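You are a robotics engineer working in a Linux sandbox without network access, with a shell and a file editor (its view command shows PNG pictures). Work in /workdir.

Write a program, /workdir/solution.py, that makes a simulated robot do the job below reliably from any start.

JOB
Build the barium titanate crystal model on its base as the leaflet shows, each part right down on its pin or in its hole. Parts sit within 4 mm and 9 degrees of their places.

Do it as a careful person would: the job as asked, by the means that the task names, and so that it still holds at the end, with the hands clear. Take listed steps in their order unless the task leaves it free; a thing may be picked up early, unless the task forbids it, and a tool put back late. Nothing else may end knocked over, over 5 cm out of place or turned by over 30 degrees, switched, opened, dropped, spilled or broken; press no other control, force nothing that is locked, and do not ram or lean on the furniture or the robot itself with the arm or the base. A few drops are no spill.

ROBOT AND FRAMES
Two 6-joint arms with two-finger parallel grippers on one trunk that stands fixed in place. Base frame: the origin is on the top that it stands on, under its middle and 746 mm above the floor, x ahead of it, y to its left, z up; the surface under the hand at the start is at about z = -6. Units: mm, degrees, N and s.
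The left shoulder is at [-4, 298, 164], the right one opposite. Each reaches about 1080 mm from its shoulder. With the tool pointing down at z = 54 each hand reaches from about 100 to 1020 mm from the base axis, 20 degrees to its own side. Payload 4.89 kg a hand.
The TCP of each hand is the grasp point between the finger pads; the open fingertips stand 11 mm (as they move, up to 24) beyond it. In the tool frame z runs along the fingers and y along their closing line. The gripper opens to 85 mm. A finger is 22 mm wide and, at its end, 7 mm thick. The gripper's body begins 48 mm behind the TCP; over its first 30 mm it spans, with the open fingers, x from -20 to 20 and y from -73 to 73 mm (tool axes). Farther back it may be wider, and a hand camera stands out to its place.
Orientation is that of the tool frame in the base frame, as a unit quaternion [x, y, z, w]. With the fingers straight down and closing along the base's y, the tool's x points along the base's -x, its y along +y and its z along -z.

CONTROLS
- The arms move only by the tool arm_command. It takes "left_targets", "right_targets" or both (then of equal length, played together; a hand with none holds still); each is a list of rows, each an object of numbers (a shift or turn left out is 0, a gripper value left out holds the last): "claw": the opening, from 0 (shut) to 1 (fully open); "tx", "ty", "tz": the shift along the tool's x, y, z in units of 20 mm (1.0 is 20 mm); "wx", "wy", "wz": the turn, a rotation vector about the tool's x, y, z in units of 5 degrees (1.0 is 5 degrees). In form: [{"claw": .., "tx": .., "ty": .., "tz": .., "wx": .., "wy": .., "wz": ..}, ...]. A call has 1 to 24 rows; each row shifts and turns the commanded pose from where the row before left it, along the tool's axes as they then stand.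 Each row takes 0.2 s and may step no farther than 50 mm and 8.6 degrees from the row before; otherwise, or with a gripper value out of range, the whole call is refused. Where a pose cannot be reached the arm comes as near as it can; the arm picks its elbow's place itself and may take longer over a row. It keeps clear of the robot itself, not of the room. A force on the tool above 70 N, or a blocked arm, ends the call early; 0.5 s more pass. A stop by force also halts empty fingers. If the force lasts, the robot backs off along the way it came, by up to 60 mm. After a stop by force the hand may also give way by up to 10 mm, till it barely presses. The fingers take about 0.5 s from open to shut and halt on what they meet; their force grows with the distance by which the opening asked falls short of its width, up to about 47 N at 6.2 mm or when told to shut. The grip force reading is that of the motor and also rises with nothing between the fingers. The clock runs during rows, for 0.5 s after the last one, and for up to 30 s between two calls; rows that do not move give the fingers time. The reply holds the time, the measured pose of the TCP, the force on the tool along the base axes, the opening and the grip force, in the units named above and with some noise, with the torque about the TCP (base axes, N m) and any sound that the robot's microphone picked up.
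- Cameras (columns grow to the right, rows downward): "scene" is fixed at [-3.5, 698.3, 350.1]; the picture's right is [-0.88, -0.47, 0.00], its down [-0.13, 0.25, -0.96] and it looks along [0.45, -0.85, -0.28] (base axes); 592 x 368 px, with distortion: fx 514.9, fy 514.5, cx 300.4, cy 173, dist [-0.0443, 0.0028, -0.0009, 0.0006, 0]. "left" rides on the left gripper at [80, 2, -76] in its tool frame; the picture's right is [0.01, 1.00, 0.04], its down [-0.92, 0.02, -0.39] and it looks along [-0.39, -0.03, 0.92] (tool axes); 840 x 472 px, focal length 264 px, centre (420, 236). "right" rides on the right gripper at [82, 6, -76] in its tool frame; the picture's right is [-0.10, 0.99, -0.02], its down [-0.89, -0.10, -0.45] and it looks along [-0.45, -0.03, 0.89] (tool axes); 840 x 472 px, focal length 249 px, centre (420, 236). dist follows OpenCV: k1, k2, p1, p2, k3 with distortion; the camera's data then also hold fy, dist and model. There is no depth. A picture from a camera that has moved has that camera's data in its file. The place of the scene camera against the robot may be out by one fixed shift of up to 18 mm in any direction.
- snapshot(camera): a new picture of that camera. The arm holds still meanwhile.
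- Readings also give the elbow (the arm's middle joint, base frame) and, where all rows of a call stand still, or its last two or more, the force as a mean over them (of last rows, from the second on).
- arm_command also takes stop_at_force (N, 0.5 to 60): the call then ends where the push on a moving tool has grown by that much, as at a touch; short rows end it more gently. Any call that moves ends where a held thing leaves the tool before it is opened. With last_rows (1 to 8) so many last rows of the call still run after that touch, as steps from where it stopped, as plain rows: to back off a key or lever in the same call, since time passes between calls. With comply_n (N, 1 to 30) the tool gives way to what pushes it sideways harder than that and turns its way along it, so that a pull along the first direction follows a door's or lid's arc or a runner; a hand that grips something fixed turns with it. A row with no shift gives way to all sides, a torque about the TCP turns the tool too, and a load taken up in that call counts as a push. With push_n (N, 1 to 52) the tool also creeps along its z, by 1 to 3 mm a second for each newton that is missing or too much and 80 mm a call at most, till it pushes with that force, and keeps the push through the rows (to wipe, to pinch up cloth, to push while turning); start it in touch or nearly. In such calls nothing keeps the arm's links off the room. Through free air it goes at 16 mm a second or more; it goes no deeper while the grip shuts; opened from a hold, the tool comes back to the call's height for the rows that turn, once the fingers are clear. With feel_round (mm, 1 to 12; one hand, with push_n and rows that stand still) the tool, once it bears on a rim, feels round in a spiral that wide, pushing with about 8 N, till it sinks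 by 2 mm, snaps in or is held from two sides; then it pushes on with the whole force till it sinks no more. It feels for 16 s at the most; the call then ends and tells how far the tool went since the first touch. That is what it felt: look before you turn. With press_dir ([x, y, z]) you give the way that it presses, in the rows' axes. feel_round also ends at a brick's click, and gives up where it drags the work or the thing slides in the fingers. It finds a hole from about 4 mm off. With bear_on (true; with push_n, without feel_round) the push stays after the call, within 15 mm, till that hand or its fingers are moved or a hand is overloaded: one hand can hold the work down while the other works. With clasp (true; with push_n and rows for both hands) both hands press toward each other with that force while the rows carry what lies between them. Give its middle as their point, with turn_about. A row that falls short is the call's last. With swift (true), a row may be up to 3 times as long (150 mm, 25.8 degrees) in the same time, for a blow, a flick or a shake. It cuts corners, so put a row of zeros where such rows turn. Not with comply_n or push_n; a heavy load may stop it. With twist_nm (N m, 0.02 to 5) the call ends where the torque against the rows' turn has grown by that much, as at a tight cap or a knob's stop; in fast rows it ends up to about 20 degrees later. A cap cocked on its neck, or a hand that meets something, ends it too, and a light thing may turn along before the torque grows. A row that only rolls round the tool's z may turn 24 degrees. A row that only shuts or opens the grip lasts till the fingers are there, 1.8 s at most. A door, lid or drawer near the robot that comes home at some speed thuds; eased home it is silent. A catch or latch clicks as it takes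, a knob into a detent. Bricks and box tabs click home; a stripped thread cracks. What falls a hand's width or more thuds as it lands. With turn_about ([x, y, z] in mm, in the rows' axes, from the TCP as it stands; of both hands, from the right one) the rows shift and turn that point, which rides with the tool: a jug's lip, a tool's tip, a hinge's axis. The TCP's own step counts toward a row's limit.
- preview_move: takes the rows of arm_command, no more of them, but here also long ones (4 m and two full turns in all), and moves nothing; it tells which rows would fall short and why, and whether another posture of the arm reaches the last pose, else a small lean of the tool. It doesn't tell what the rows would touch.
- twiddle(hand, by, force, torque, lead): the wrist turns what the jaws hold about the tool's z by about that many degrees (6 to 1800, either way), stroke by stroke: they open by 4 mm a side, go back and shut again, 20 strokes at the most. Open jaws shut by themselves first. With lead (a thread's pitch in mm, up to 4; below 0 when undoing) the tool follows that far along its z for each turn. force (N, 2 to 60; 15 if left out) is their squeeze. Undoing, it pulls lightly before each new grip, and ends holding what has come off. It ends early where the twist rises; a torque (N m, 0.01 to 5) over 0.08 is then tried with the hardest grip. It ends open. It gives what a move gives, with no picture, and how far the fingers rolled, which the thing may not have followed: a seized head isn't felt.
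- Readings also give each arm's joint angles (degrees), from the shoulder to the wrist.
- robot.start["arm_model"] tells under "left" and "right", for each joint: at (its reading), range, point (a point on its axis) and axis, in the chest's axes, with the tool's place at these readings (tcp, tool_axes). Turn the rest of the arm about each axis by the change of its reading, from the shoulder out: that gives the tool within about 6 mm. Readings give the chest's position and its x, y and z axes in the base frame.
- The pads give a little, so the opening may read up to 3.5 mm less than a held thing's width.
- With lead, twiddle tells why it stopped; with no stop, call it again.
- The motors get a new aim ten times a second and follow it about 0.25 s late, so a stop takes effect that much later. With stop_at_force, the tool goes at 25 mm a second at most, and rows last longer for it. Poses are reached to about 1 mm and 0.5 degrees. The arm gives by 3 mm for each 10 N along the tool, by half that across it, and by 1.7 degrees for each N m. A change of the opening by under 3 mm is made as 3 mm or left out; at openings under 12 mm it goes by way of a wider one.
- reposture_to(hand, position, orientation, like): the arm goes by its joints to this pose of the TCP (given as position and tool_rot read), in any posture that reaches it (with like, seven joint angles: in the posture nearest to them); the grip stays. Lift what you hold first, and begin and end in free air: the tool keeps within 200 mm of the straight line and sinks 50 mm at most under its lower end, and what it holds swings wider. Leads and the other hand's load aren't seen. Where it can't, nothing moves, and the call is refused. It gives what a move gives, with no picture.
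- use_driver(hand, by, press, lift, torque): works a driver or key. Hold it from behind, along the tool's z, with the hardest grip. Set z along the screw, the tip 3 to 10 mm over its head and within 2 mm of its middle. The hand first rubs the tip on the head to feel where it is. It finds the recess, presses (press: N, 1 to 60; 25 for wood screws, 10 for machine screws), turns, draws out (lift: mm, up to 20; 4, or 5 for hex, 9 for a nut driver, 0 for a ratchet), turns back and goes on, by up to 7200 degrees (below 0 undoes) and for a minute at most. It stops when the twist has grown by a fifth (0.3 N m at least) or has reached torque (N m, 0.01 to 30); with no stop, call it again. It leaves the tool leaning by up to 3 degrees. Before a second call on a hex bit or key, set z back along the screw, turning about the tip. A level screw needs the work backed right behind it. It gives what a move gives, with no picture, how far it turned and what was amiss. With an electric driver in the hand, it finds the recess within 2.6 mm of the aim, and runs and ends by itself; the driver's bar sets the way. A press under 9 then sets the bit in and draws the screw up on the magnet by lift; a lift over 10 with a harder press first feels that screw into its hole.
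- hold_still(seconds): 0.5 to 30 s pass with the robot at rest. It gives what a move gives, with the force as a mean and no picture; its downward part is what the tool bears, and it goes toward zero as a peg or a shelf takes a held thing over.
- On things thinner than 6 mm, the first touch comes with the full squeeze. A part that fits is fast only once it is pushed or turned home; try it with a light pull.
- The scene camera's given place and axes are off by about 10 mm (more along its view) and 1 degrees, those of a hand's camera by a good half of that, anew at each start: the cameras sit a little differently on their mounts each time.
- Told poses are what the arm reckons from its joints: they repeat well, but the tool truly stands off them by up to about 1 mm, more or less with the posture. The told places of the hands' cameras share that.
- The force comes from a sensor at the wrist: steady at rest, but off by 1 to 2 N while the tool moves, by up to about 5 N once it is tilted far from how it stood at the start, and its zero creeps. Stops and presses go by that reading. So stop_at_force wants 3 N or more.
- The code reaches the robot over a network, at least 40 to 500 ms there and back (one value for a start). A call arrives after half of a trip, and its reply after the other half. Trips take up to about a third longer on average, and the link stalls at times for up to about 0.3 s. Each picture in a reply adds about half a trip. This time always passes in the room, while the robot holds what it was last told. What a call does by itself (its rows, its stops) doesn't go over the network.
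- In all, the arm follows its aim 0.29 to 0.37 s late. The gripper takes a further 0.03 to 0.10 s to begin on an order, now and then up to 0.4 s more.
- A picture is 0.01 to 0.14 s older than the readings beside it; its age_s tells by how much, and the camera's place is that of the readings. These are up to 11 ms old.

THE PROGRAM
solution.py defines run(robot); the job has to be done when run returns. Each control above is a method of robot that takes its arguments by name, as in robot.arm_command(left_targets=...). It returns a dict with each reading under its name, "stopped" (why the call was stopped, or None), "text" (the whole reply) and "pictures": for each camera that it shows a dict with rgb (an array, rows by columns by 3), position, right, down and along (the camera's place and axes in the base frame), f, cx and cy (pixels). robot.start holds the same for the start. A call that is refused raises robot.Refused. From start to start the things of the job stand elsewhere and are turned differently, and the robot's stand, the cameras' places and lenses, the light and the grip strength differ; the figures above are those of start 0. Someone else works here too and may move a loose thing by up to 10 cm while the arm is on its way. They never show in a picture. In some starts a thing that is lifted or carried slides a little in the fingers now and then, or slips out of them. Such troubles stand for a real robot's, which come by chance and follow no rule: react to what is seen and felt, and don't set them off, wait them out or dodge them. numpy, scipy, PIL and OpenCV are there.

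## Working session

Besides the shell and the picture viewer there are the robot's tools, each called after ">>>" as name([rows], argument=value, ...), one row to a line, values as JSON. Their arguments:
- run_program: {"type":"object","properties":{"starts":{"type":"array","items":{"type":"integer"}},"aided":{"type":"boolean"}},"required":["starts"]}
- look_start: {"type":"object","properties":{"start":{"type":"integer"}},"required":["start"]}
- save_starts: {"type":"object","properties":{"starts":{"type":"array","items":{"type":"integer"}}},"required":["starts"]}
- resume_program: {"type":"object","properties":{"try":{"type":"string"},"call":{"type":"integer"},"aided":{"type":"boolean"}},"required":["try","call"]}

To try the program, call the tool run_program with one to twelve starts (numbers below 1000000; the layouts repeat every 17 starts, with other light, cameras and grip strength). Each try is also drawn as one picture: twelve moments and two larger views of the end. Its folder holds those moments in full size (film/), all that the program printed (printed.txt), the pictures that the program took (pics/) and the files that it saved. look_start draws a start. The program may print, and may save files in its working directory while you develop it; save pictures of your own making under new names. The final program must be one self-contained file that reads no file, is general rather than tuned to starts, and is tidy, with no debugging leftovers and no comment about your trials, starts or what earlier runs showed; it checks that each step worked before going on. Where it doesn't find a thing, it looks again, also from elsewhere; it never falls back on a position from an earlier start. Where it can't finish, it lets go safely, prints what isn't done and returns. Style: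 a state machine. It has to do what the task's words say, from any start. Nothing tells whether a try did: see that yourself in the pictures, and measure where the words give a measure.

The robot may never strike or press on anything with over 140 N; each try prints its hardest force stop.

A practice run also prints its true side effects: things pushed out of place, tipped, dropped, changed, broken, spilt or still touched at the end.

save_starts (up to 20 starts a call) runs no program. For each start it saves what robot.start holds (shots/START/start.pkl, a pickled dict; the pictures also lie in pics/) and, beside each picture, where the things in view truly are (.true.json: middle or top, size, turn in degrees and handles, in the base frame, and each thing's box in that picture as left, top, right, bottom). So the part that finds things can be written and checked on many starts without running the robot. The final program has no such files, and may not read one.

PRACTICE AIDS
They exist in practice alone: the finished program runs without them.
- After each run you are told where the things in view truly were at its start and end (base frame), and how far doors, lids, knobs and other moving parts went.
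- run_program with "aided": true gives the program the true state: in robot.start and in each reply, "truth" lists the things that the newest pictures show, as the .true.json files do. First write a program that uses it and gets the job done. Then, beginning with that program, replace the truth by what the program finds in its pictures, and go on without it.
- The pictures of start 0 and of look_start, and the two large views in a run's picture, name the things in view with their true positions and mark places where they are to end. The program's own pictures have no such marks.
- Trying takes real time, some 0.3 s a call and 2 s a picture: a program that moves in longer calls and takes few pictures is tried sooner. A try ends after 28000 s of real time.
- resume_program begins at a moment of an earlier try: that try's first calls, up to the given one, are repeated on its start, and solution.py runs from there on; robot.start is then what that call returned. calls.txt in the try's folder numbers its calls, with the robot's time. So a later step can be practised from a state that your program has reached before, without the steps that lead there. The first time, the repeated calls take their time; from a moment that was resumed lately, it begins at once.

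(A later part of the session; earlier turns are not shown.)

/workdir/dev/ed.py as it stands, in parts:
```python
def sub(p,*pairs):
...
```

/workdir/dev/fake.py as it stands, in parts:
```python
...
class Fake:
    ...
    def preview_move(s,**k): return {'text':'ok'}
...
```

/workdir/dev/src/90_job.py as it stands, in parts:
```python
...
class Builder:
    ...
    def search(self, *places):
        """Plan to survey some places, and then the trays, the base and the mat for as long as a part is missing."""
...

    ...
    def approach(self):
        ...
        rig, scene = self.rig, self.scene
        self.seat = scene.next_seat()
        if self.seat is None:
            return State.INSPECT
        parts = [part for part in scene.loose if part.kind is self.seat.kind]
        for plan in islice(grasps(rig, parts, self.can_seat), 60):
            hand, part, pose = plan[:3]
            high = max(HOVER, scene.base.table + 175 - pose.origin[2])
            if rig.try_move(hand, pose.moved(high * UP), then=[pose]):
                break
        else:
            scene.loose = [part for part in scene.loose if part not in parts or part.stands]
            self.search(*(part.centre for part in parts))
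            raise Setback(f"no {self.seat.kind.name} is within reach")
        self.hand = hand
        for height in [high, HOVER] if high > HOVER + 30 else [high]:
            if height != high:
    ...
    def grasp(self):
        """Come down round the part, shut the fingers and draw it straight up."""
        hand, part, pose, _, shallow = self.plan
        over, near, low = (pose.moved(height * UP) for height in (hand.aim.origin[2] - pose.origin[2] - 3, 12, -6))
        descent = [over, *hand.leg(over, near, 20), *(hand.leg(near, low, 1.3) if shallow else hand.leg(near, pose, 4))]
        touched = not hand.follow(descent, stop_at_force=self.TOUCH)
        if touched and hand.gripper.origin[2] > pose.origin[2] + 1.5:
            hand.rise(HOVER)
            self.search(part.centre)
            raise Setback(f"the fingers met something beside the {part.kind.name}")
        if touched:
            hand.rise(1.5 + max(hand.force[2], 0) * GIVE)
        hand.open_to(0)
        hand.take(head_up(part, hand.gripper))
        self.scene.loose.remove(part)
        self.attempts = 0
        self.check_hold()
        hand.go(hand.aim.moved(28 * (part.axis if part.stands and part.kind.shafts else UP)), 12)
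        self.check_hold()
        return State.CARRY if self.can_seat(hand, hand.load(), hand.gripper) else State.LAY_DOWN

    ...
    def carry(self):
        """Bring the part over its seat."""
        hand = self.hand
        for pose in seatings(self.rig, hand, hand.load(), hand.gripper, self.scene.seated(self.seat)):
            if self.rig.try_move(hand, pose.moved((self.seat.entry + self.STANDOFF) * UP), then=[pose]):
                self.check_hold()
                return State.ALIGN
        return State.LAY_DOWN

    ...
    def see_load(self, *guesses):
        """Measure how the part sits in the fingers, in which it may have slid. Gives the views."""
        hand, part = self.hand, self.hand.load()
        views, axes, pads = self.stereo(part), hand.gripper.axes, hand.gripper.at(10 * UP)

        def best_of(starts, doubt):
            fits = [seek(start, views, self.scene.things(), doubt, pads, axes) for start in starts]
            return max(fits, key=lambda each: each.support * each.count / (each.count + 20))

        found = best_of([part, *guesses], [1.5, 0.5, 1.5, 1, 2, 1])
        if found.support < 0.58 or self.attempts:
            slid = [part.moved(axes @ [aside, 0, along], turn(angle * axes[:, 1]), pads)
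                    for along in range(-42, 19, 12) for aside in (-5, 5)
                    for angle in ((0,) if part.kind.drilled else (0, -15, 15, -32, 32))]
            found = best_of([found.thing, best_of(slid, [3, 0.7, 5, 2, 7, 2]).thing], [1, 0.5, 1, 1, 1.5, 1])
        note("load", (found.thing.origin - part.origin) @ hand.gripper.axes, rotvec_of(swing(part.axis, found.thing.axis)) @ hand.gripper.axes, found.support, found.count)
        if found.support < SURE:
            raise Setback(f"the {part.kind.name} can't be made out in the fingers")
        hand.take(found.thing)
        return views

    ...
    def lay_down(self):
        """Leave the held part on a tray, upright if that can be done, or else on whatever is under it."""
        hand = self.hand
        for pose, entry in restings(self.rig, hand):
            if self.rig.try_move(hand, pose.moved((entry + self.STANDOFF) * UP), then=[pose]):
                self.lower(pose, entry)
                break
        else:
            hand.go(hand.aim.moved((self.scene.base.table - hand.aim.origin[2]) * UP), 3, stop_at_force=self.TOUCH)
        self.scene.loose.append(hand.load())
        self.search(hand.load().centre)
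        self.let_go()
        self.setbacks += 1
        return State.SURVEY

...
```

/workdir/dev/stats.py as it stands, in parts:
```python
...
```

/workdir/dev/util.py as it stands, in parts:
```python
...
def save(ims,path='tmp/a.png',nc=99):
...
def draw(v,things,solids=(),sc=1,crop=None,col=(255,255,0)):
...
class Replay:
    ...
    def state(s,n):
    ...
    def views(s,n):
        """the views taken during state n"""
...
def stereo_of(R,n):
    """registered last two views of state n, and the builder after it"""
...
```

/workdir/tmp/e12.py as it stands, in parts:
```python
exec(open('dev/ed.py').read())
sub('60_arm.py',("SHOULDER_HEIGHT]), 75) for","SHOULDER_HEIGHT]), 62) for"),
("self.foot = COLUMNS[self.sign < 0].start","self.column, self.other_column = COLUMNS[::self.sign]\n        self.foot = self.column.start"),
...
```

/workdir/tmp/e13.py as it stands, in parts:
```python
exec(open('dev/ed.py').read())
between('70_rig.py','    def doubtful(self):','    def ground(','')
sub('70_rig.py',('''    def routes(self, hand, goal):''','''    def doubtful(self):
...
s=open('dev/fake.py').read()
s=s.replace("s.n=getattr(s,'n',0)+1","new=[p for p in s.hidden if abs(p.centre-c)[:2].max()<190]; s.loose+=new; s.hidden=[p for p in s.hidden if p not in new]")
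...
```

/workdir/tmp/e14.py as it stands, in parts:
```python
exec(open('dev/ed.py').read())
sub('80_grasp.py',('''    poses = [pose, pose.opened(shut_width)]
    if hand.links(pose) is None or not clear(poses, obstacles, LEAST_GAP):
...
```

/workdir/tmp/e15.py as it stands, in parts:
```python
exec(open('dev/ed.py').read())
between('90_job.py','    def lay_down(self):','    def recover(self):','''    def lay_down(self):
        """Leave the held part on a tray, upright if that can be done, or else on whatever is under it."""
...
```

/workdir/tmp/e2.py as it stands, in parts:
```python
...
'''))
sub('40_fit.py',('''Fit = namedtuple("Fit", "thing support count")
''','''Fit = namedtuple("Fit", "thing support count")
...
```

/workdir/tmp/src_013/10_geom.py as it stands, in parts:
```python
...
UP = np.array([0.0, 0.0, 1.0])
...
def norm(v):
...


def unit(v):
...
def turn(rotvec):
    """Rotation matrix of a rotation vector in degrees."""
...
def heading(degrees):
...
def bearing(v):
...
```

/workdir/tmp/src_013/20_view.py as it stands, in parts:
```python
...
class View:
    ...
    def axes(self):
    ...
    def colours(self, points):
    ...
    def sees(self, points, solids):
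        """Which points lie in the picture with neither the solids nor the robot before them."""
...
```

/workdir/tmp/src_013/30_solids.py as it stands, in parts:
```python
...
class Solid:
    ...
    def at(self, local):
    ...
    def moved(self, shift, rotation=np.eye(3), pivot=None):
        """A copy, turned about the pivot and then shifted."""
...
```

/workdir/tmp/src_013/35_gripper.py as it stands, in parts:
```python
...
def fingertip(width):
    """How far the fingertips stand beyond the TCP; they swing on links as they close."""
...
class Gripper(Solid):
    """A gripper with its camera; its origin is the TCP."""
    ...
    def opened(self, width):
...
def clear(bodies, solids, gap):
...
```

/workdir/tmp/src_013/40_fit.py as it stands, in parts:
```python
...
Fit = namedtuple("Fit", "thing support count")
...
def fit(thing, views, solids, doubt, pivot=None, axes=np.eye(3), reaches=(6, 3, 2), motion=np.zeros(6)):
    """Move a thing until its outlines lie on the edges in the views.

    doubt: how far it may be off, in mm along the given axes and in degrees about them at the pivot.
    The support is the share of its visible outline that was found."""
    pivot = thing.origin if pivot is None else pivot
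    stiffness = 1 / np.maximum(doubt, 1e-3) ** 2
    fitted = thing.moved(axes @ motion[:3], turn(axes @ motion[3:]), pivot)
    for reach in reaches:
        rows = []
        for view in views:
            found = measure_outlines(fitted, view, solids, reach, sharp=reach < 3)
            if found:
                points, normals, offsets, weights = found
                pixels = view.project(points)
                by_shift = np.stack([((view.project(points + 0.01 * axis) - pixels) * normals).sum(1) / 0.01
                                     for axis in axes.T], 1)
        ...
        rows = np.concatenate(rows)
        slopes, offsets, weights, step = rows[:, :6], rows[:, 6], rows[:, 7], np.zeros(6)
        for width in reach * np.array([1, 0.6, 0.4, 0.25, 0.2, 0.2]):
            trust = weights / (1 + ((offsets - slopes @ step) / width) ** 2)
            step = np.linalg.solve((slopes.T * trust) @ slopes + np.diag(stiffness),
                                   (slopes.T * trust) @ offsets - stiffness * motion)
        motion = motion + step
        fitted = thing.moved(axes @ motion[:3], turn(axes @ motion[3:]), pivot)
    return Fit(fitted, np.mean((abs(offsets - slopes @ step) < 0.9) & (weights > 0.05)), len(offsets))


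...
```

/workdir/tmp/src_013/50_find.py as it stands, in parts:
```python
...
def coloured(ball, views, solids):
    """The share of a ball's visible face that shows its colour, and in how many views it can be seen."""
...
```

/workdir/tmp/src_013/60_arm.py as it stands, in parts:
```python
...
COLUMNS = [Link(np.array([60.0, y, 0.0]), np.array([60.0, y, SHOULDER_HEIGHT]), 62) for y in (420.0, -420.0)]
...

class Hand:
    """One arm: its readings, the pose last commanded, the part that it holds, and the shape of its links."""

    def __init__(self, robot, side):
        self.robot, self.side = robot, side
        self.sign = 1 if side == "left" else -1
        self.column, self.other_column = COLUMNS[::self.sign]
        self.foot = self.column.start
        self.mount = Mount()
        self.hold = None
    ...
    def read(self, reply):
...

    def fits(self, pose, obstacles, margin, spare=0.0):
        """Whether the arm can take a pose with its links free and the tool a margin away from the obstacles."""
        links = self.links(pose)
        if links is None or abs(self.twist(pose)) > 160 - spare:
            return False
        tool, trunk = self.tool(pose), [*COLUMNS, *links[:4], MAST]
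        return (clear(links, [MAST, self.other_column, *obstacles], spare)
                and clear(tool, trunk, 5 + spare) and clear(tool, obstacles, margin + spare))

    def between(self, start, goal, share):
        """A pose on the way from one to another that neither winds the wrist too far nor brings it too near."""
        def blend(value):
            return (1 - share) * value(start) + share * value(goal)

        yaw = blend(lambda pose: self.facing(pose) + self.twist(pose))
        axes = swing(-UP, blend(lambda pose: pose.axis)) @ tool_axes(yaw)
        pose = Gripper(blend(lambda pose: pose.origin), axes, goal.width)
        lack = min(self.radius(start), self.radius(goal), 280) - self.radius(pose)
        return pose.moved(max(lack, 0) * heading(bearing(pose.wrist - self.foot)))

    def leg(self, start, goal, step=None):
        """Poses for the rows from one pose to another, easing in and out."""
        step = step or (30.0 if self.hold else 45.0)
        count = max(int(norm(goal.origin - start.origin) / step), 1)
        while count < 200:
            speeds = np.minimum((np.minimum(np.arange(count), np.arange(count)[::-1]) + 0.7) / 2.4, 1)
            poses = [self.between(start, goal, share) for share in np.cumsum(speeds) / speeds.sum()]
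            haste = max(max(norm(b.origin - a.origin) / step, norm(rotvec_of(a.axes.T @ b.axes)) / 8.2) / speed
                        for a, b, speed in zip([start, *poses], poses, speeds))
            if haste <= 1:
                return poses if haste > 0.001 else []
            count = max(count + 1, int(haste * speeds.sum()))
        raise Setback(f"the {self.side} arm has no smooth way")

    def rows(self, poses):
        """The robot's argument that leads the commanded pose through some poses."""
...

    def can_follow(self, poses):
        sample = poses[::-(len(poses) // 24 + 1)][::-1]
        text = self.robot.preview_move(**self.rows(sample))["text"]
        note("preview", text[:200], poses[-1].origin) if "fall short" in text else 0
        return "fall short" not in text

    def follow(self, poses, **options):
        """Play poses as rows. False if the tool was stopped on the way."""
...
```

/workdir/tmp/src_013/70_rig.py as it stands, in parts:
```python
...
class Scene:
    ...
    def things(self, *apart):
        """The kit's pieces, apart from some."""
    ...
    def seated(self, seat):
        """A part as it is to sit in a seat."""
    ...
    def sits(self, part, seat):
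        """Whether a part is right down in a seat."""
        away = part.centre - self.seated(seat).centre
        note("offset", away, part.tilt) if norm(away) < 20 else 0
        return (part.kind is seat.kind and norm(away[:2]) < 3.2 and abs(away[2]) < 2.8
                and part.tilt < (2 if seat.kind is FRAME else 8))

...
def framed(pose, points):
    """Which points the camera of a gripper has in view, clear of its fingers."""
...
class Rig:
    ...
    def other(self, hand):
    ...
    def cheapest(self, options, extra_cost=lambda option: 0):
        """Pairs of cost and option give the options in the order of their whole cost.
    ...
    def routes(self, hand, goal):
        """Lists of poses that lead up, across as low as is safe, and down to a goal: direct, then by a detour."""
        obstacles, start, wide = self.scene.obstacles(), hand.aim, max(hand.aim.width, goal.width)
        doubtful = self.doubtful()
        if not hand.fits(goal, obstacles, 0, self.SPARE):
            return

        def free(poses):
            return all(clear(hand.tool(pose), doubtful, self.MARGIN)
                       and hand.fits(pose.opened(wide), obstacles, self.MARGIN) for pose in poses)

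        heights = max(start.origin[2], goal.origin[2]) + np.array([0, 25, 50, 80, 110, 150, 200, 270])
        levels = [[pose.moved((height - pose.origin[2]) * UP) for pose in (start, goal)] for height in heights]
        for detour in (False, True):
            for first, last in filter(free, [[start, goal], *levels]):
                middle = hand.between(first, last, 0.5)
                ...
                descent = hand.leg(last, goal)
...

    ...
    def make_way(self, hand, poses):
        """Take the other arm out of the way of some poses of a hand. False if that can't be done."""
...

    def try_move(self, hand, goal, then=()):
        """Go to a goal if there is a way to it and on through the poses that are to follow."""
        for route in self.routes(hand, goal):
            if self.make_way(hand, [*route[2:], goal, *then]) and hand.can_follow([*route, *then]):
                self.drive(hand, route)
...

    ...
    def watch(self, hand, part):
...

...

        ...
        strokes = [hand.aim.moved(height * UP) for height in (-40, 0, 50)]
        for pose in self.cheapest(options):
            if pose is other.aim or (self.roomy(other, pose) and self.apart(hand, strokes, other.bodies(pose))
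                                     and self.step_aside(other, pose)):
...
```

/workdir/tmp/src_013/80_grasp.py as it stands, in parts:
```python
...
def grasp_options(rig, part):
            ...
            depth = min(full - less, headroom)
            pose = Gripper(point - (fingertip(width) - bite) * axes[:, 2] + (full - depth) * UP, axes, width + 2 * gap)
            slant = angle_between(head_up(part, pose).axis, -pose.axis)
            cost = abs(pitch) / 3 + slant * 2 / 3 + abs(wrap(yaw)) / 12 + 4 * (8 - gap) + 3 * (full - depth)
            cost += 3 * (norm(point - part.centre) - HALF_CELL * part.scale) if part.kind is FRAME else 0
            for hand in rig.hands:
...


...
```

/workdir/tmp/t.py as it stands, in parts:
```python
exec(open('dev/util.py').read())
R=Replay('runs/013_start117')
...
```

```bash
cd /workdir && cat > dev/offs.py <<'EOF'
import glob,re,sys,numpy as np
np.set_printoptions(precision=1,suppress=True,linewidth=220)
for f in sorted(sum((glob.glob(f'runs/{p}*/out.txt') for p in sys.argv[1:]),[])):
    D=np.full(20,np.nan); F=D.copy(); Z=[]; st=None; last=''
    for l in open(f):
        m=re.search(r'== (\w+) (\d+)',l)
        if m: st,n=m.group(1),int(m.group(2))
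        v=lambda s:[float(x) for x in re.search(r'\[([^\]]*)\]',s).group(1).split()]
        if 'layout' in l: k=l.split(']')[2].split()[0]
        if 'depth0' in l and st=='INSERT' and np.isnan(D[n]): D[n]=v(l.split('depth0')[1])[2]; F[n]=v(last.split(' F ')[1])[2]
        if 'offset' in l and st=='INSPECT': Z.append(v(l.split('offset')[1])[2])
        last=l
    if len(Z): print(f[5:-8],k,'\n depth',*['%4.1f'%x for x in D],'\n force',*['%4.0f'%x for x in F],'\n endz ',*['%4.1f'%x for x in Z[:20]])
EOF
python dev/offs.py 012 013 010_start1; sed -n '/^\[311\]/,/== APPROACH 11/p' runs/013_start127/out.txt | grep -v "base\|==" | cut -c1-170
```

```text
010_start12 0.96 
 depth  0.1  0.1  0.4  0.5  0.3 -0.6 -0.4 -1.3 -1.8  0.1 -1.5  0.2  0.1  0.3 -0.3 -0.9  0.3  0.5 -0.1  0.2 
 force    8    5    7    7    8    9    5    6    3    1    8    0    0    8    0    5    7    5    8   -0 
 endz  -0.6 -0.5  1.4  1.5  0.7  0.2  0.9  0.5  0.5  0.4  0.1  0.5  1.0  0.8  0.9 -0.1 -0.0  0.1 -0.3 -0.3
010_start14 1.01 
 depth  0.4  0.4  0.3 -0.1 -0.0 -1.3 -0.3 -0.9 -1.3  0.1 -0.5  0.9 -0.2  0.1 -0.5 -0.7  0.2  0.7 -0.4  0.2 
 force    3    8    2    2    2    5    8    5    5    8    7    6    5    7    4    5    9    2    6    8 
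 endz  -1.6 -1.2 -0.8 -0.8 -0.5  0.8 -0.5 -0.1  0.1 -0.1 -0.3 -0.2 -0.2  0.3  0.3 -0.6 -0.4 -0.3 -0.1 -0.4
012_start102 0.97 
 depth -0.4  0.5  0.5 -0.1 -0.1  0.0 -0.6  0.2  1.4 -0.8 -0.6  1.0  0.8  0.3  0.4  0.0 -0.7 -0.4 -0.3 -0.1 
 force    9    7    8    7    8    1    5    1    1    8    8    9    1    2    1    8    5    7    8    8 
 endz  -0.3  0.2  1.4 -0.2  0.1  0.5 -0.1 -0.4  0.1 -0.2 -0.1  0.6  0.4  0.5  0.5 -0.3  0.1  0.0 -0.0 -0.1
013_start118 1.02 
 depth -0.6  0.0  0.1  0.0  0.3 -0.8 -0.7 -0.8  0.0 -0.2 -0.5 -0.5 -0.1  1.4  0.2 -0.6  0.0 -0.2 -0.3  0.2 
 force    5    6    7    9    8    4    5    6    4    8    8    7    1    1    8    4    5    7    8    7 
 endz  -0.7  0.1  0.2  0.1 -0.1 -0.1  0.1 -0.5  0.1 -0.5 -0.1  0.5  0.3  0.3  0.3 -0.4 -0.3 -0.2 -0.1 -0.4
013_start120 0.94 
 depth -0.3  0.1  0.4  0.2 -0.1 -0.4 -3.3  0.2 -0.6  0.0 -2.9  0.3 -0.2  2.0 -0.2 -0.6  0.3  0.3 -0.1  0.6 
 force    1    6    9    2    2    7   -0    7    5    8    4    8    1    1    7    5    3    2    4    4 
 endz  -1.0  0.3  0.8  0.1  0.0  0.3  0.2  0.2  0.1 -0.1 -0.4  0.1  0.3  0.6  0.5 -0.6 -0.3 -0.3 -0.2 -0.4
013_start123 0.97 
 depth -0.2  0.2 -0.4 -0.2  0.1 -0.1  0.4 -0.1  1.1  0.0 -0.3  0.2 -0.3  0.8  0.4 -0.8  0.7  0.0 -0.1 -0.4 
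 force    5    6    6    8    8    8    8    0    2    7    7    8    7    1    1    6    1    4    7    4 
 endz   0.5  0.1  0.0 -0.3  0.3  0.4  0.1 -0.6  0.4 -0.2 -0.1  0.2 -0.1 -0.1  0.5  1.5 -0.6 -0.2 -0.7 -0.5
013_start126 0.98 
 depth  0.2  0.0  0.5 -0.1  0.1 -0.5  0.3  0.5 -0.1 -0.6 -0.3 -0.1 -0.3  0.8  0.1 -0.5  0.2  0.3 -0.0 -0.5 
 force    1    7    1    6    0    0    1    8    1    7    5    5    6    1    8    5    4    7   -1    0 
 endz  -0.7 -0.4  1.3 -0.0 -0.4  0.3  0.9 -0.0 -0.2 -0.2 -0.3  0.1  0.3  0.5  0.2 -0.6 -0.2 -0.3 -0.4 -0.5
013_start127 0.96 
 depth  8.9 -0.1 -0.7  0.1 -0.4 -0.3  0.3  1.3  0.6  0.1 -3.0 -0.1  0.2  0.5  0.0 -0.8 -0.4 -0.4 -1.5 -0.1 
 force    1    7    4    8    5    2    2    0    4    6    1    8    8    8   -0    5    6    4    5    6 
 endz   1.8  0.8 -0.7  0.1  0.4  1.4  0.2 -0.9  1.4 -0.0  0.4 -0.3 -0.7 -0.3 -0.2  0.3 -0.2 -0.4 -0.2 -0.1
[311] load [ 0.19 -0.09  1.03] [-0.2   1.86  0.03] 0.59 64
[311] bearer [ 0.76  0.02 -0.27] 0.21 0.77 258
[312] left 15 t 480.10 [ 340.21 -148.57  160.46] err [ 0.39 -0.03  0.04] [-0.14 -0.16 -0.13] F [-1.   0.7  0.9] w 27.60 None 
[312] depth0 [ 0.39 -0.03 -2.96]
[314] load [-0.12 -0.35  0.2 ] [-0.06  0.87  0.01] 0.65 80
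[314] offset [ 1.32 -0.31 -2.85] 0.71
[314] !! the drilled red ball did not go right down 
[316] left 5 t 484.70 [ 340.33 -148.58  185.47] err [ 0.27  0.18 -0.37] [ 0.02 -0.11 -0.09] F [-0.7  0.4 -0.4] w 27.60 None 
[318] left 3 t 486.10 [ 339.07 -148.31  195.94] err [ 0.73  0.61 -0.44] [-0.2   0.02 -0.01] F [-0.8  0.8 -0.7] w 27.60 None 
[320] right 7 t 488.70 [ 424.36 -235.25  122.36] err [ 0.64 -0.05 -0.36] [-0.29  0.09  0.16] F [-1.1  0.8 -0.5] w 20.00 None 
[322] load [-2.36  0.24  3.33] [-0.52  0.65  0.02] 0.57 82
[322] bearer [-0.45 -0.16 -0.14] 0.45 0.72 263
[323] left 14 t 493.10 [ 335.85 -148.47  163.6 ] err [ 0.55 -0.03  9.2 ] [-0.02  0.21  0.11] F [-1.1  1.3  0.2] w 27.60 stopped in row 13 (left hand): the force on the to
[323] depth0 [ 0.55 -0.03  6.2 ]
[324] left 2 t 510.40 [ 336.4 -148.5  172.8] err [ 0.4  2.2 -0.3] [-0.44 -0.34 -0.93] F [-1.   0.1  7.9] w 27.60 None "t: 510.4\nleft_position: [336.8, -146.3, 172.5]\nle
[324] depth [0.95 2.17 5.9 ]
[326] right 3 t 512.30 [ 426.21 -237.1   117.43] err [ 0.59  0.1  -0.23] [-0.18  0.22  0.05] F [ 0.3  0.9 -0.4] w 20.00 None 
[328] load [ 0.73 -0.12 -1.15] [-0.21  0.12  0.01] 0.61 82
[328] offset [-0.31  1.7   7.01] 0.25
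[328] !! the drilled red ball did not go right down 
[330] left 5 t 517.00 [ 336.8 -146.3  197.5] err [-0.4  0.2 -3.8] [0.33 0.34 0.81] F [-1.1  0.6 -0.5] w 27.20 None 
[332] left 1 t 518.00 [ 337.11 -148.13  198.09] err [-0.11  0.23 -2.89] [ 0.3  -0.13  0.69] F [-1.3  0.7 -0.3] w 27.20 None 
[334] right 7 t 520.60 [ 387.31 -279.37  112.88] err [-0.01  0.27 -0.18] [-0.28 -0.2   0.16] F [-0.8  1.1  0.7] w 20.00 None 
[336] load [-0.59  0.15  0.36] [-0.4  -1.07  0.01] 0.57 82
[336] bearer [ 0.46  0.15 -0.11] 0.15 0.73 219
[337] left 15 t 524.90 [ 337.59 -147.81  162.68] err [ 0.21 -0.59 10.02] [ 0.35 -0.17  0.45] F [-1.3  1.   0.2] w 27.20 stopped in row 12 (left hand): the force on the to
[337] depth0 [ 0.21 -0.59  7.02]
[338] left 2 t 542.20 [ 337.8 -148.4  172.7] err [-0.6  2.7 -0.1] [-0.34  0.23 -0.69] F [-1.4  0.8  6.6] w 27.20 None "t: 542.2\nleft_position: [337.2, -145.7, 172.6]\nle
[338] depth [-0.39  2.11  6.92]
[340] right 7 t 544.90 [ 425.82 -236.46  117.45] err [ 0.48  0.36 -0.25] [-0.02 -0.04  0.14] F [-0.3 -0.6 -0.9] w 20.40 None 
[342] load [ 0.24  0.02 -0.04] [-0.01  1.14 -0.  ] 0.56 79
[342] offset [-0.06  2.28  6.76] 1.20
[342] !! the drilled red ball did not go right down 
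[344] left 5 t 549.70 [ 337.2 -145.7  197.6] err [ 0.   0.4 -3.8] [-0.01  0.    0.8 ] F [-1.   0.8 -1.3] w 27.20 None 
[346] right 10 t 552.60 [ 483.47 -345.33  220.  ] err [0.13 0.53 0.2 ] [-0.11 -0.11  0.34] F [-0.4  0.1  0.2] w 20.00 None 
[348] left 8 t 555.00 [ 337.69 -150.71  198.37] err [-0.29 -0.39 -2.67] [ 0.37 -0.01  0.49] F [-0.6  0.6 -0.2] w 27.20 None 
[350] right 9 t 558.10 [ 387.21 -279.79  112.91] err [-0.21  0.09 -0.11] [-0.08 -0.2   0.16] F [-1.1  1.2  0.8] w 20.00 None 
[352] load [ 5.2   0.43 -4.62] [-0.35  1.95  0.01] 0.79 77
[352] bearer [0.51 0.48 0.2 ] 0.29 0.70 220
[353] left 16 t 563.10 [ 341.2  -146.99  158.11] err [ 0.2  -0.91  5.19] [-0.17  0.1   0.54] F [-1.7  0.8 -0.9] w 27.20 stopped in row 16 (left hand): the force on the to
[353] depth0 [ 0.2  -0.91  2.19]
[355] right 3 t 565.00 [ 387.94 -284.75  107.7 ] err [-0.14  0.15  0.1 ] [ 0.09 -0.08  0.21] F [-0.3  0.8  1. ] w 20.00 None 
[357] load [ 0.33  0.93 -0.05] [-0.38  0.43  0.02] 0.62 77
[357] offset [-0.28 -0.02  1.81] 0.71
[358] left 2 t 567.40 [ 341.4 -147.9  163.3] err [-0.8  0.6 -0.1] [ 0.15 -0.06  0.  ] F [-1.6  0.8 -0.9] w 44.80 None 
[359] left 5 t 569.20 [ 341.16 -147.72  218.27] err [-0.36  0.22 -0.17] [ 0.   -0.09 -0.  ] F [-1.5  0.4 -1. ] w 44.80 None 
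[361] right 5 t 571.60 [ 436.63 -265.74   89.56] err [-0.13  0.24 -0.46] [-0.08  0.13  0.18] F [-1.  -0.1 -1.2] w 20.00 None 
[363] shown drilled red ball 0.58 99
[363] offset [0.78 0.58 0.14] 0.21
```

```bash
cd /workdir && cat > dev/sl.py <<'EOF'
exec(open('dev/util.py').read())
# sl.py run:call ... shows the two stereo views behind a load measurement
def case(a):
    run,c=a.split(':'); R=Replay('runs/'+run.replace('_','_start')); n=max(k for k,s in enumerate(R.states) if s[0]<int(c))
    vs,b,p=stereo_of(R,n); return R,n,vs,b,p
if 'sl.py' in sys.argv[0]:
    ims=[]
    for a in sys.argv[1:]:
        R,n,vs,b,p=case(a)
        ims+=[draw(v,[p],b.scene.things(),sc=3 if p.kind.drilled else 2,crop=(p.centre,175,150))[::-1,::-1] for v in vs]
    save(ims,nc=4)
EOF
python dev/sl.py 013_127:311 013_127:322 013_120:310 013_120:196 013_120:199 013_120:210 013_126:342 013_126:348
```

```text
(no output)
```

View /workdir/tmp/a.png

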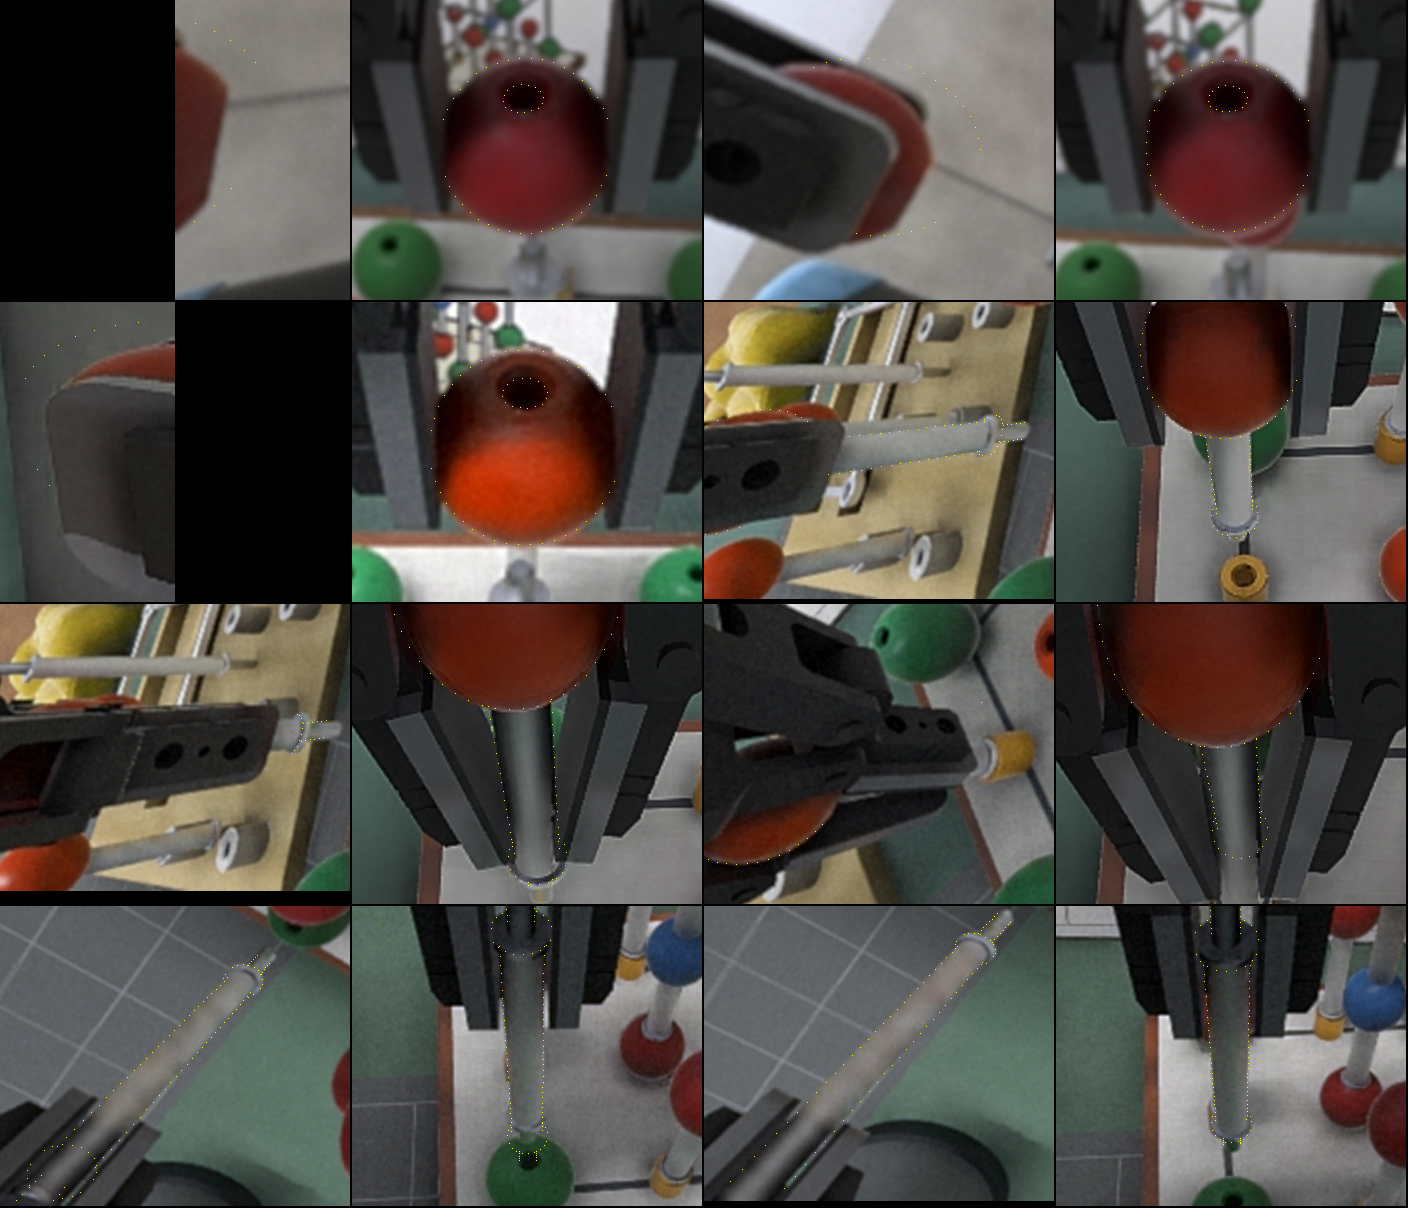

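```bash
cd /workdir && cat > tmp/t.py <<'EOF'
exec(open('dev/util.py').read())
import re
ims=[]
for run,c in (('013_start127',144),('013_start127',286),('012_start110',None),('012_start101',None)):
    R=Replay('runs/'+run)
    if c is None: c=int(re.search(r'\[(\d+)\] !! a ',open(f'runs/{run}/out.txt').read()).group(1))
    n=max(k for k,s in enumerate(R.states) if s[0]<c); v=R.views(n)[-1]; b=R.state(n+1)
    p=min(b.scene.loose,key=lambda p:norm((p.centre-b.to_survey[0])[:2])); print(coloured(p,[v],b.scene.things(p)),fit(p,[v],b.scene.things(p),[2,2,.3,.3,.3,1],reaches=(5,3,3))[1:])
    ims.append(draw(v,[p],b.scene.things(),sc=3,crop=(p.centre,175,150))[::-1,::-1])
save(ims)
for f in sorted(glob.glob('runs/01[03]*/out.txt')):
    W={};st=None
    for l in open(f):
        m=re.search(r'== (\w+) (\d+)',l)
        if m: st,n=m.group(1),int(m.group(2))
        m=re.search(r' w ([\d.]+)',l)
        if m and st in('GRASP','CARRY','INSERT') and 5<=n<=8 and 21<float(m.group(1))<35: W.setdefault(n,[]).append(float(m.group(1)))
        if 'load' in l and 5<=n<=8: W.setdefault(n,[]).append('z%.0f'%float(re.search(r'load \[([^\]]*)',l).group(1).split()[2]))
    print(f[5:-8],' | '.join(' '.join(map(str,w[:6])) for w in W.values()))
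EOF
python tmp/t.py
```

```text
(np.float64(1.0), 1) (np.float64(0.84375), 64)
(np.float64(1.0), 1) (np.float64(0.515625), 64)
(np.float64(1.0), 1) (np.float64(0.859375), 64)
(np.float64(0.0), 1) (np.float64(0.0), 64)
010_start0 28.8 28.8 28.8 28.8 28.8 28.8 | 28.8 28.8 28.8 28.8 z-0 28.8 | 28.8 28.8 28.8 28.8 z1 28.8 | 28.8 28.8 28.8 28.8 z-0 28.8
010_start12 28.4 28.4 28.4 28.4 28.4 28.4 | 28.4 28.4 28.4 28.4 z-1 28.4 | 28.4 28.4 28.4 28.4 z0 28.4 | 28.4 28.4 28.4 28.4 z1 28.4
010_start14 30.1 30.1 30.1 z1 30.1 z-0 | 30.1 30.1 30.1 z-1 30.1 z-1 | 30.1 30.1 30.1 z-1 30.1 z-1 | 30.1 30.1 30.1 z1 30.1 z0
010_start2 28.1 28.1 28.1 28.1 28.1 28.1 | 28.1 28.1 28.1 28.1 z-1 28.1 | 28.1 28.1 28.1 28.1 z-0 28.1 | 28.1 28.1 28.1 28.1 z-1 28.1
010_start7 28.8 28.8 28.8 28.8 z1 28.8 | 28.8 28.8 28.8 28.8 z-1 28.8 | 28.8 28.8 28.8 28.8 z-0 28.8 | 28.8 28.8 28.8 28.8 z-1 28.8
010_start8 28.3 28.3 28.3 z-0 28.3 z-0 | 28.3 28.3 28.3 28.3 z-0 28.3 | 28.3 28.3 28.3 28.3 z-2 28.3 | 28.3 28.3 28.3 z0 28.3 28.3
013_start117 28.9 28.9 28.9 z0 28.9 z-0 | 28.9 28.9 28.9 28.9 z1 28.9 | 28.9 28.9 28.9 28.9 z0 28.9 | 28.9 28.9 28.9 28.9 z1 28.9
013_start118 30.4 30.4 30.4 30.4 z-1 30.4 | 30.4 30.4 30.4 30.4 z-1 30.4 | 30.4 30.4 30.4 30.4 z-0 30.4 | 30.4 30.4 30.4 30.4 z-0 30.4
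013_start120 27.6 27.6 27.6 z0 27.6 z-0 | 27.6 27.6 27.6 z0 25.6 z-37 | 27.6 27.6 27.6 z0 27.6 z1 | 27.6 27.6 27.6 z0 27.6 z0
013_start123 28.8 28.8 28.8 28.8 z-1 28.8 | 28.8 28.8 28.8 28.8 z-0 28.8 | 28.3 28.3 28.3 28.3 z-1 28.3 | 28.8 28.8 28.8 28.8 z-1 28.8
013_start126 28.8 28.8 28.8 28.8 z0 28.8 | 28.8 28.8 28.8 28.8 z-0 28.8 | 28.8 28.8 28.8 28.8 z-1 28.8 | 28.8 28.8 28.8 28.8 z-0 28.8
013_start127 28.4 28.4 28.4 z-1 28.4 z1 | 28.4 28.4 28.4 28.4 z-2 28.4 | 28.4 28.4 28.4 28.4 z-1 28.4 | 28.4 28.4 28.4 28.4 z0 28.4
```

View /workdir/tmp/a.png

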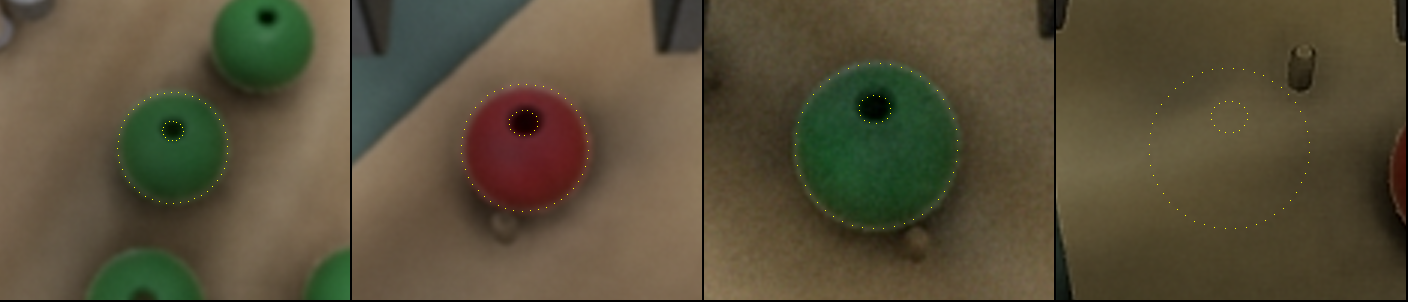

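```bash
cd /workdir && cat > tmp/t.py <<'EOF'
exec(open('dev/util.py').read())
import re
for f in sorted(glob.glob('runs/01[23]*/out.txt')):
    R=Replay(f[:-8]); b=R.state(1); vs=R.views(0); o=[]
    spots = b.scene.base.at([[x, y, 0] for x in (-76, -35, 25, 76) for y in (-76, -35, 25, 76)])
    for side in('left','right'):
        V=[v for v in vs if v.side==side]
        o.append([int(np.median(v.colours(spots[v.sees(spots,[])]))) for v in V])
        g=V[1].rgb[...,1]; o.append('noise %.1f'%np.median(abs(g-cv2.GaussianBlur(g,(0,0),2))[50:250]))
    T=open(f).read()
    S=[float(x) for x in re.findall(r'shown corner rod ([\d.]+)',T)]
    print(f[5:-8],*o,np.round(np.percentile(S,[0,50]),2) if S else '')
EOF
python tmp/t.py; python dev/stats.py 013 | cut -c1-200
```

```text
012_start100 [218, 160, 203, 172, 191] noise 0.8 [222, 207, 216, 211, 218] noise 1.0 
012_start101 [201, 150, 205, 164, 167] noise 0.9 [253, 238, 229, 227, 239] noise 0.9 
012_start102 [218, 156, 235, 177, 203] noise 1.6 [242, 201, 224, 179, 220] noise 2.1 [0.7  0.76]
012_start103 [209, 149, 190, 149, 170] noise 0.8 [179, 200, 197, 184, 203] noise 2.3 
012_start106 [212, 177, 233, 176, 211] noise 1.4 [255, 230, 246, 203, 245] noise 1.9 
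012_start110 [178, 141, 172, 139, 159] noise 2.0 [212, 206, 217, 186, 214] noise 1.4 
013_start117 [193, 143, 180, 161, 166] noise 0.9 [200, 184, 202, 190, 190] noise 0.8 
013_start118 [200, 171, 198, 163, 170] noise 2.0 [223, 199, 220, 203, 232] noise 1.0 [0.67 0.72]
013_start120 [211, 178, 223, 209, 203] noise 1.1 [248, 231, 237, 203, 249] noise 2.3 [0.69 0.78]
013_start123 [186, 140, 188, 160, 167] noise 1.5 [187, 156, 179, 175, 193] noise 1.2 [0.59 0.7 ]
013_start126 [217, 163, 207, 166, 202] noise 2.0 [234, 210, 205, 198, 242] noise 1.7 [0.62 0.7 ]
013_start127 [246, 181, 237, 185, 229] noise 0.7 [245, 225, 241, 232, 239] noise 1.2 [0.56 0.66]
('bearer', 'blue centre ball') 6 sup [0.56 0.56 0.63 0.79] n [ 78.  104.5]
('bearer', 'corner rod') 22 sup [0.54 0.67 0.78 0.92] n [ 56. 103.]
('bearer', 'drilled red ball') 9 sup [0.7  0.72 0.77 0.85] n [219. 246.]
('bearer', 'green ball') 20 sup [0.56 0.59 0.7  0.87] n [ 46.  158.5]
('bearer', 'square frame') 20 sup [0.59 0.64 0.74 0.83] n [104. 166.]
('load', 'blue centre ball') 12 sup [0.58 0.59 0.67 0.8 ] n [172. 206.]
('load', 'corner rod') 42 sup [0.49 0.6  0.7  0.82] n [116.  182.5]
('load', 'drilled red ball') 30 sup [0.56 0.59 0.7  0.9 ] n [62.  76.5]
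('load', 'green ball') 88 sup [0.55 0.63 0.76 0.9 ] n [59. 82.]
('load', 'square frame') 10 sup [0.62 0.63 0.71 0.76] n [333. 376.]
('load', 'stalked red ball') 53 sup [0.52 0.58 0.65 0.76] n [ 83. 157.]
('sighted', 'blue centre ball') 6 sup [0.74 0.75 0.79 0.9 ] n [101. 120.]
('sighted', 'corner rod') 20 sup [0.57 0.6  0.75 0.84] n [ 87. 106.]
('sighted', 'drilled red ball') 30 sup [0.31 0.48 0.62 0.94] n [64. 64.]
('sighted', 'green ball') 89 sup [0.33 0.55 0.72 1.  ] n [63. 64.]
('sighted', 'square frame') 10 sup [0.66 0.72 0.78 0.9 ] n [206. 218.]
('sighted', 'stalked red ball') 26 sup [0.53 0.56 0.65 0.86] n [48. 82.]
```

```bash
cd /workdir && cat > tmp/e16.py <<'EOF'
exec(open('dev/ed.py').read())
sub('40_fit.py',('''    fitted = thing.moved(axes @ motion[:3], turn(axes @ motion[3:]), pivot)
    for reach in reaches:''','''    fitted, support = thing.moved(axes @ motion[:3], turn(axes @ motion[3:]), pivot), 0.0
    for reach in reaches:'''),
('''    return Fit(fitted, np.mean((abs(offsets - slopes @ step) < 0.9) & (weights > 0.05)), len(offsets))''',
'''        if reach <= 3:
            support = max(support, np.mean((abs(offsets - slopes @ step) < 0.9) & (weights > 0.05)))
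    return Fit(fitted, support, len(offsets))'''))
sub('60_arm.py',('''class Hand:
''','''def off_columns(pose):
    """A pose, moved out of the zone round the columns' feet from which the robot keeps its fingers."""
    for column in COLUMNS:
        out = (pose.origin - column.start) * [1, 1, 0]
        least = np.interp(pose.origin[2], [26, 42, 90, 115], [114, 132, 132, 112])
        pose = pose.moved(max(least - norm(out), 0) * unit(out))
    return pose


class Hand:
'''),
('''    def fits(self, pose, obstacles, margin, spare=0.0):''','''    def fits(self, pose, obstacles, margin, spare=0.0, own_margin=5.0):'''),
("clear(tool, trunk, 5 + spare)","clear(tool, trunk, own_margin + spare)"),
("        return pose.moved(max(lack, 0) * heading(bearing(pose.wrist - self.foot)))","        return off_columns(pose.moved(max(lack, 0) * heading(bearing(pose.wrist - self.foot))))"),
('''    def can_follow(self, poses):
        sample = poses[::-(len(poses) // 24 + 1)][::-1]
        text = self.robot.preview_move(**self.rows(sample))["text"]''','''    def can_follow(self, poses, descent=()):
        sample = poses[::-(len(poses) // (24 - len(descent)) + 1)][::-1]
        text = self.robot.preview_move(**self.rows([*sample, *descent]))["text"]'''),
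('''                        for a, b, speed in zip([start, *poses], poses, speeds))''','''                        for a, b, speed in zip([off_columns(start), *poses], poses, speeds))'''))
sub('70_rig.py',("abs(away[2]) < 2.8","-4.5 < away[2] < 2.8"),
("and hand.fits(pose.opened(wide), obstacles, self.MARGIN) for pose in poses)","and hand.fits(pose.opened(wide), obstacles, self.MARGIN, 0, own_margin) for pose in poses)"),
("        for detour in (False, True):\n","        for own_margin, detour in product((26, 5), (False, True)):\n"),
('''    def try_move(self, hand, goal, then=()):
        """Go to a goal if there is a way to it and on through the poses that are to follow."""
        for route in self.routes(hand, goal):
            if self.make_way(hand, [*route[2:], goal, *then]) and hand.can_follow([*route, *then]):''',
'''    def try_move(self, hand, goal, above=0.0):
        """Go to a goal, or to some height above it, if there is a way all the way down to it."""
        descent = [off_columns(goal.moved(height * UP)) for height in (55, 35, 15, 0) if height < above]
        for route in self.routes(hand, off_columns(goal.moved(above * UP))):
            if self.make_way(hand, [*route[2:], route[-1], *descent]) and hand.can_follow(route, descent):'''),
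('''        for pose in self.cheapest(options):
            if pose is other.aim''','''        for pose in self.cheapest([(cost, pose) for cost, pose in options if framed(pose, part.centre)]):
            if pose is other.aim'''))
sub('80_grasp.py',('''            pose = Gripper(point - (fingertip(width) - bite) * axes[:, 2] + (full - depth) * UP, axes, width + 2 * gap)
''','''            pose = Gripper(point - (fingertip(width) - bite) * axes[:, 2] + (full - depth) * UP, axes, width + 2 * gap)
            if norm(off_columns(pose).origin - pose.origin) > 3:
                continue
'''))
sub('90_job.py',("rig.try_move(hand, pose.moved(high * UP), then=[pose])","rig.try_move(hand, pose, above=high)"),
("self.rig.try_move(hand, pose.moved((self.seat.entry + self.STANDOFF) * UP), then=[pose])","self.rig.try_move(hand, pose, above=self.seat.entry + self.STANDOFF)"),
("self.rig.try_move(hand, pose.moved((entry + self.STANDOFF) * UP), then=[pose])","self.rig.try_move(hand, pose, above=entry + self.STANDOFF)"),
("descent = [over, *hand.leg(over, near, 20), *(hand.leg(near, low, 1.3) if shallow else hand.leg(near, pose, 4))]\n        touched = not hand.follow(descent, ",
 "last = hand.leg(near, low, 1.3) if shallow else hand.leg(near, pose, 4)\n        touched = not hand.follow([off_columns(over), *hand.leg(over, near, 20), *last], "),
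('''        found = best_of([part, *guesses], [1.5, 0.5, 1.5, 1, 2, 1])
''','''        if part.kind.drilled:
            guesses += (fit(part, views, self.scene.things(), [5, 0.5, 5, 0, 0, 0], pads, axes, (14, 7, 3)).thing,)
        found = best_of([part, *guesses], [1.5, 0.5, 1.5, 1, 2, 1])
'''),
('''            found = best_of([found.thing, best_of(slid, [3, 0.7, 5, 2, 7, 2]).thing], [1, 0.5, 1, 1, 1.5, 1])
''','''            found, other = (best_of([each.thing], [1, 0.5, 1, 1, 1.5, 1])
                            for each in (found, best_of(slid, [3, 0.7, 5, 2, 7, 2])))
            if (other.support - 0.06) * min(1.25 * other.count / max(found.count, 1), 1) ** 0.5 > found.support:
                found = other
'''))
EOF
python tmp/e16.py; cat > tmp/t.py <<'EOF'
exec(open('dev/sl.py').read())
note=lambda *a:print('  ',*['%.2f'%x if isinstance(x,float) else x for x in a]) if a[0]=='load' else 0
for a in '013_127:311 013_127:322 013_127:336 013_120:310 013_120:196 013_120:199 013_120:205 013_120:210 013_126:342 013_126:348'.split():
    R,n,vs,b,p=case(a); b0=R.state(n); b.hand.hold=b0.hand.hold; b.attempts=b0.attempts; b.stereo=lambda p:vs; print(a,R.states[n][1],end='')
    try: b.see_load(*([b.scene.seated(b.seat)] if R.states[n][1]=='INSERT' else []))
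    except Setback as e: print(e)
EOF
python tmp/t.py; python dev/fake.py 15; grep -A8 "sighted drilled" tmp/fake15.txt | tail -10 | cut -c1-100
```

```text
013_127:311 ALIGN   load [ 0.19 -0.09  1.03] [-0.2   1.86  0.03] 0.59 64
013_127:322 ALIGN   load [ 1.77 -0.82 -2.22] [ 0.56 -0.98 -0.03] 0.56 77
013_127:336 ALIGN   load [ 0.36  0.09 -0.7 ] [-0.29 -0.92  0.01] 0.51 79
013_120:310 ALIGN   load [ 0.99 -0.46 -0.8 ] [-0.12  1.71  0.03] 0.60 61
013_120:196 ALIGN   load [-2.74  0.13  0.23] [-0.38 -1.9   0.02] 0.72 168
013_120:199 INSERT   load [ -0.16  -1.1  -34.62] [ 1.04 -0.6   0.03] 0.57 108
013_120:205 ALIGN   load [0.25 0.02 0.34] [0.04 0.4  0.  ] 0.58 100
013_120:210 INSERT   load [-20.54  -0.06  -3.21] [  0.01 -16.73  -0.1 ] 0.65 83
013_126:342 ALIGN   load [-1.65  0.34  0.26] [-0.21 -1.63 -0.  ] 0.48 219
013_126:348 ALIGN   load [-7.66  0.28 -4.47] [-0.16 -8.49  0.03] 0.67 203
v4 v4 [0] right 4 t 22.20 [ 213.12 -249.95   83.33] err [-0.  0.  0.] [ 0. -0.  0.] F [0 0 0] w 45.35 None
[0] sighted drilled red ball [0. 0. 0.] 1.00 999 15.00 [-0.25 -0.07 -0.97] 45.35
[0] == GRASP 0 
[0] right 12 t 25.40 [ 213.12 -249.95   28.33] err [-0.  0.  0.] [ 0. -0. -0.] F [0 0 0] w 45.35 Non
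[0] right 2 t 26.60 [ 213.12 -249.95   28.33] err [-0.  0.  0.] [ 0. -0. -0.] F [0 0 0] w 29.35 None
[0] right 5 t 28.40 [ 213.12 -249.95   56.33] err [-0.  0.  0.] [-0. -0.  0.] F [0 0 0] w 29.35 None
[0] == CARRY 0 
[0] right 12 t 31.60 [299.29 -84.41  75.42] err [-0.  0.  0.] [ 0. -0. -0.] F [0 0 0] w 29.35 None 
[0] == ALIGN 0 
[0] left 14 t 35.20 [342.15  67.74  93.87] err [ 0. -0.  0.] [ 0. -0. -0.] F [0 0 0] w 20.00 None Traceback (most recent call last):
  File "/workdir/dev/fake.py", line 34, in <module>
    for s in (map(int,sys.argv[1:]) if sys.argv[1:] else S6): dry(s)
                                                              ~~~^^^
  File "/workdir/dev/fake.py", line 32, in dry
    b.run(); print(s,'sim %.0f calls %d cpu %.0f'%(r.t,r.n,time.time()-t0),flush=True); return b
    ~~~~~^^
  File "/workdir/dev/src/90_job.py", line 35, in run
    state = getattr(self, state.name.lower())()
  File "/workdir/dev/src/90_job.py", line 248, in align
    goal = self.true_seat(self.see_load())
                          ~~~~~~~~~~~~~^^
  File "/workdir/dev/src/90_job.py", line 213, in see_load
    guesses += (fit(part, views, self.scene.things(), [5, 0.5, 5, 0, 0, 0], pads, axes, (14, 7, 3)).thing,)
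                ~~~^^^^^^^^^^^^^^^^^^^^^^^^^^^^^^^^^^^^^^^^^^^^^^^^^^^^^^^^^^^^^^^^^^^^^^^^^^^^^^^^
  File "/workdir/dev/src/40_fit.py", line 30, in fit
    found = measure_outlines(fitted, view, solids, reach, sharp=reach < 3)
  File "/workdir/dev/src/40_fit.py", line 11, in measure_outlines
    seen = view.sees(line.points, [thing, *solids])
           ^^^^^^^^^
AttributeError: 'types.SimpleNamespace' object has no attribute 'sees'
```

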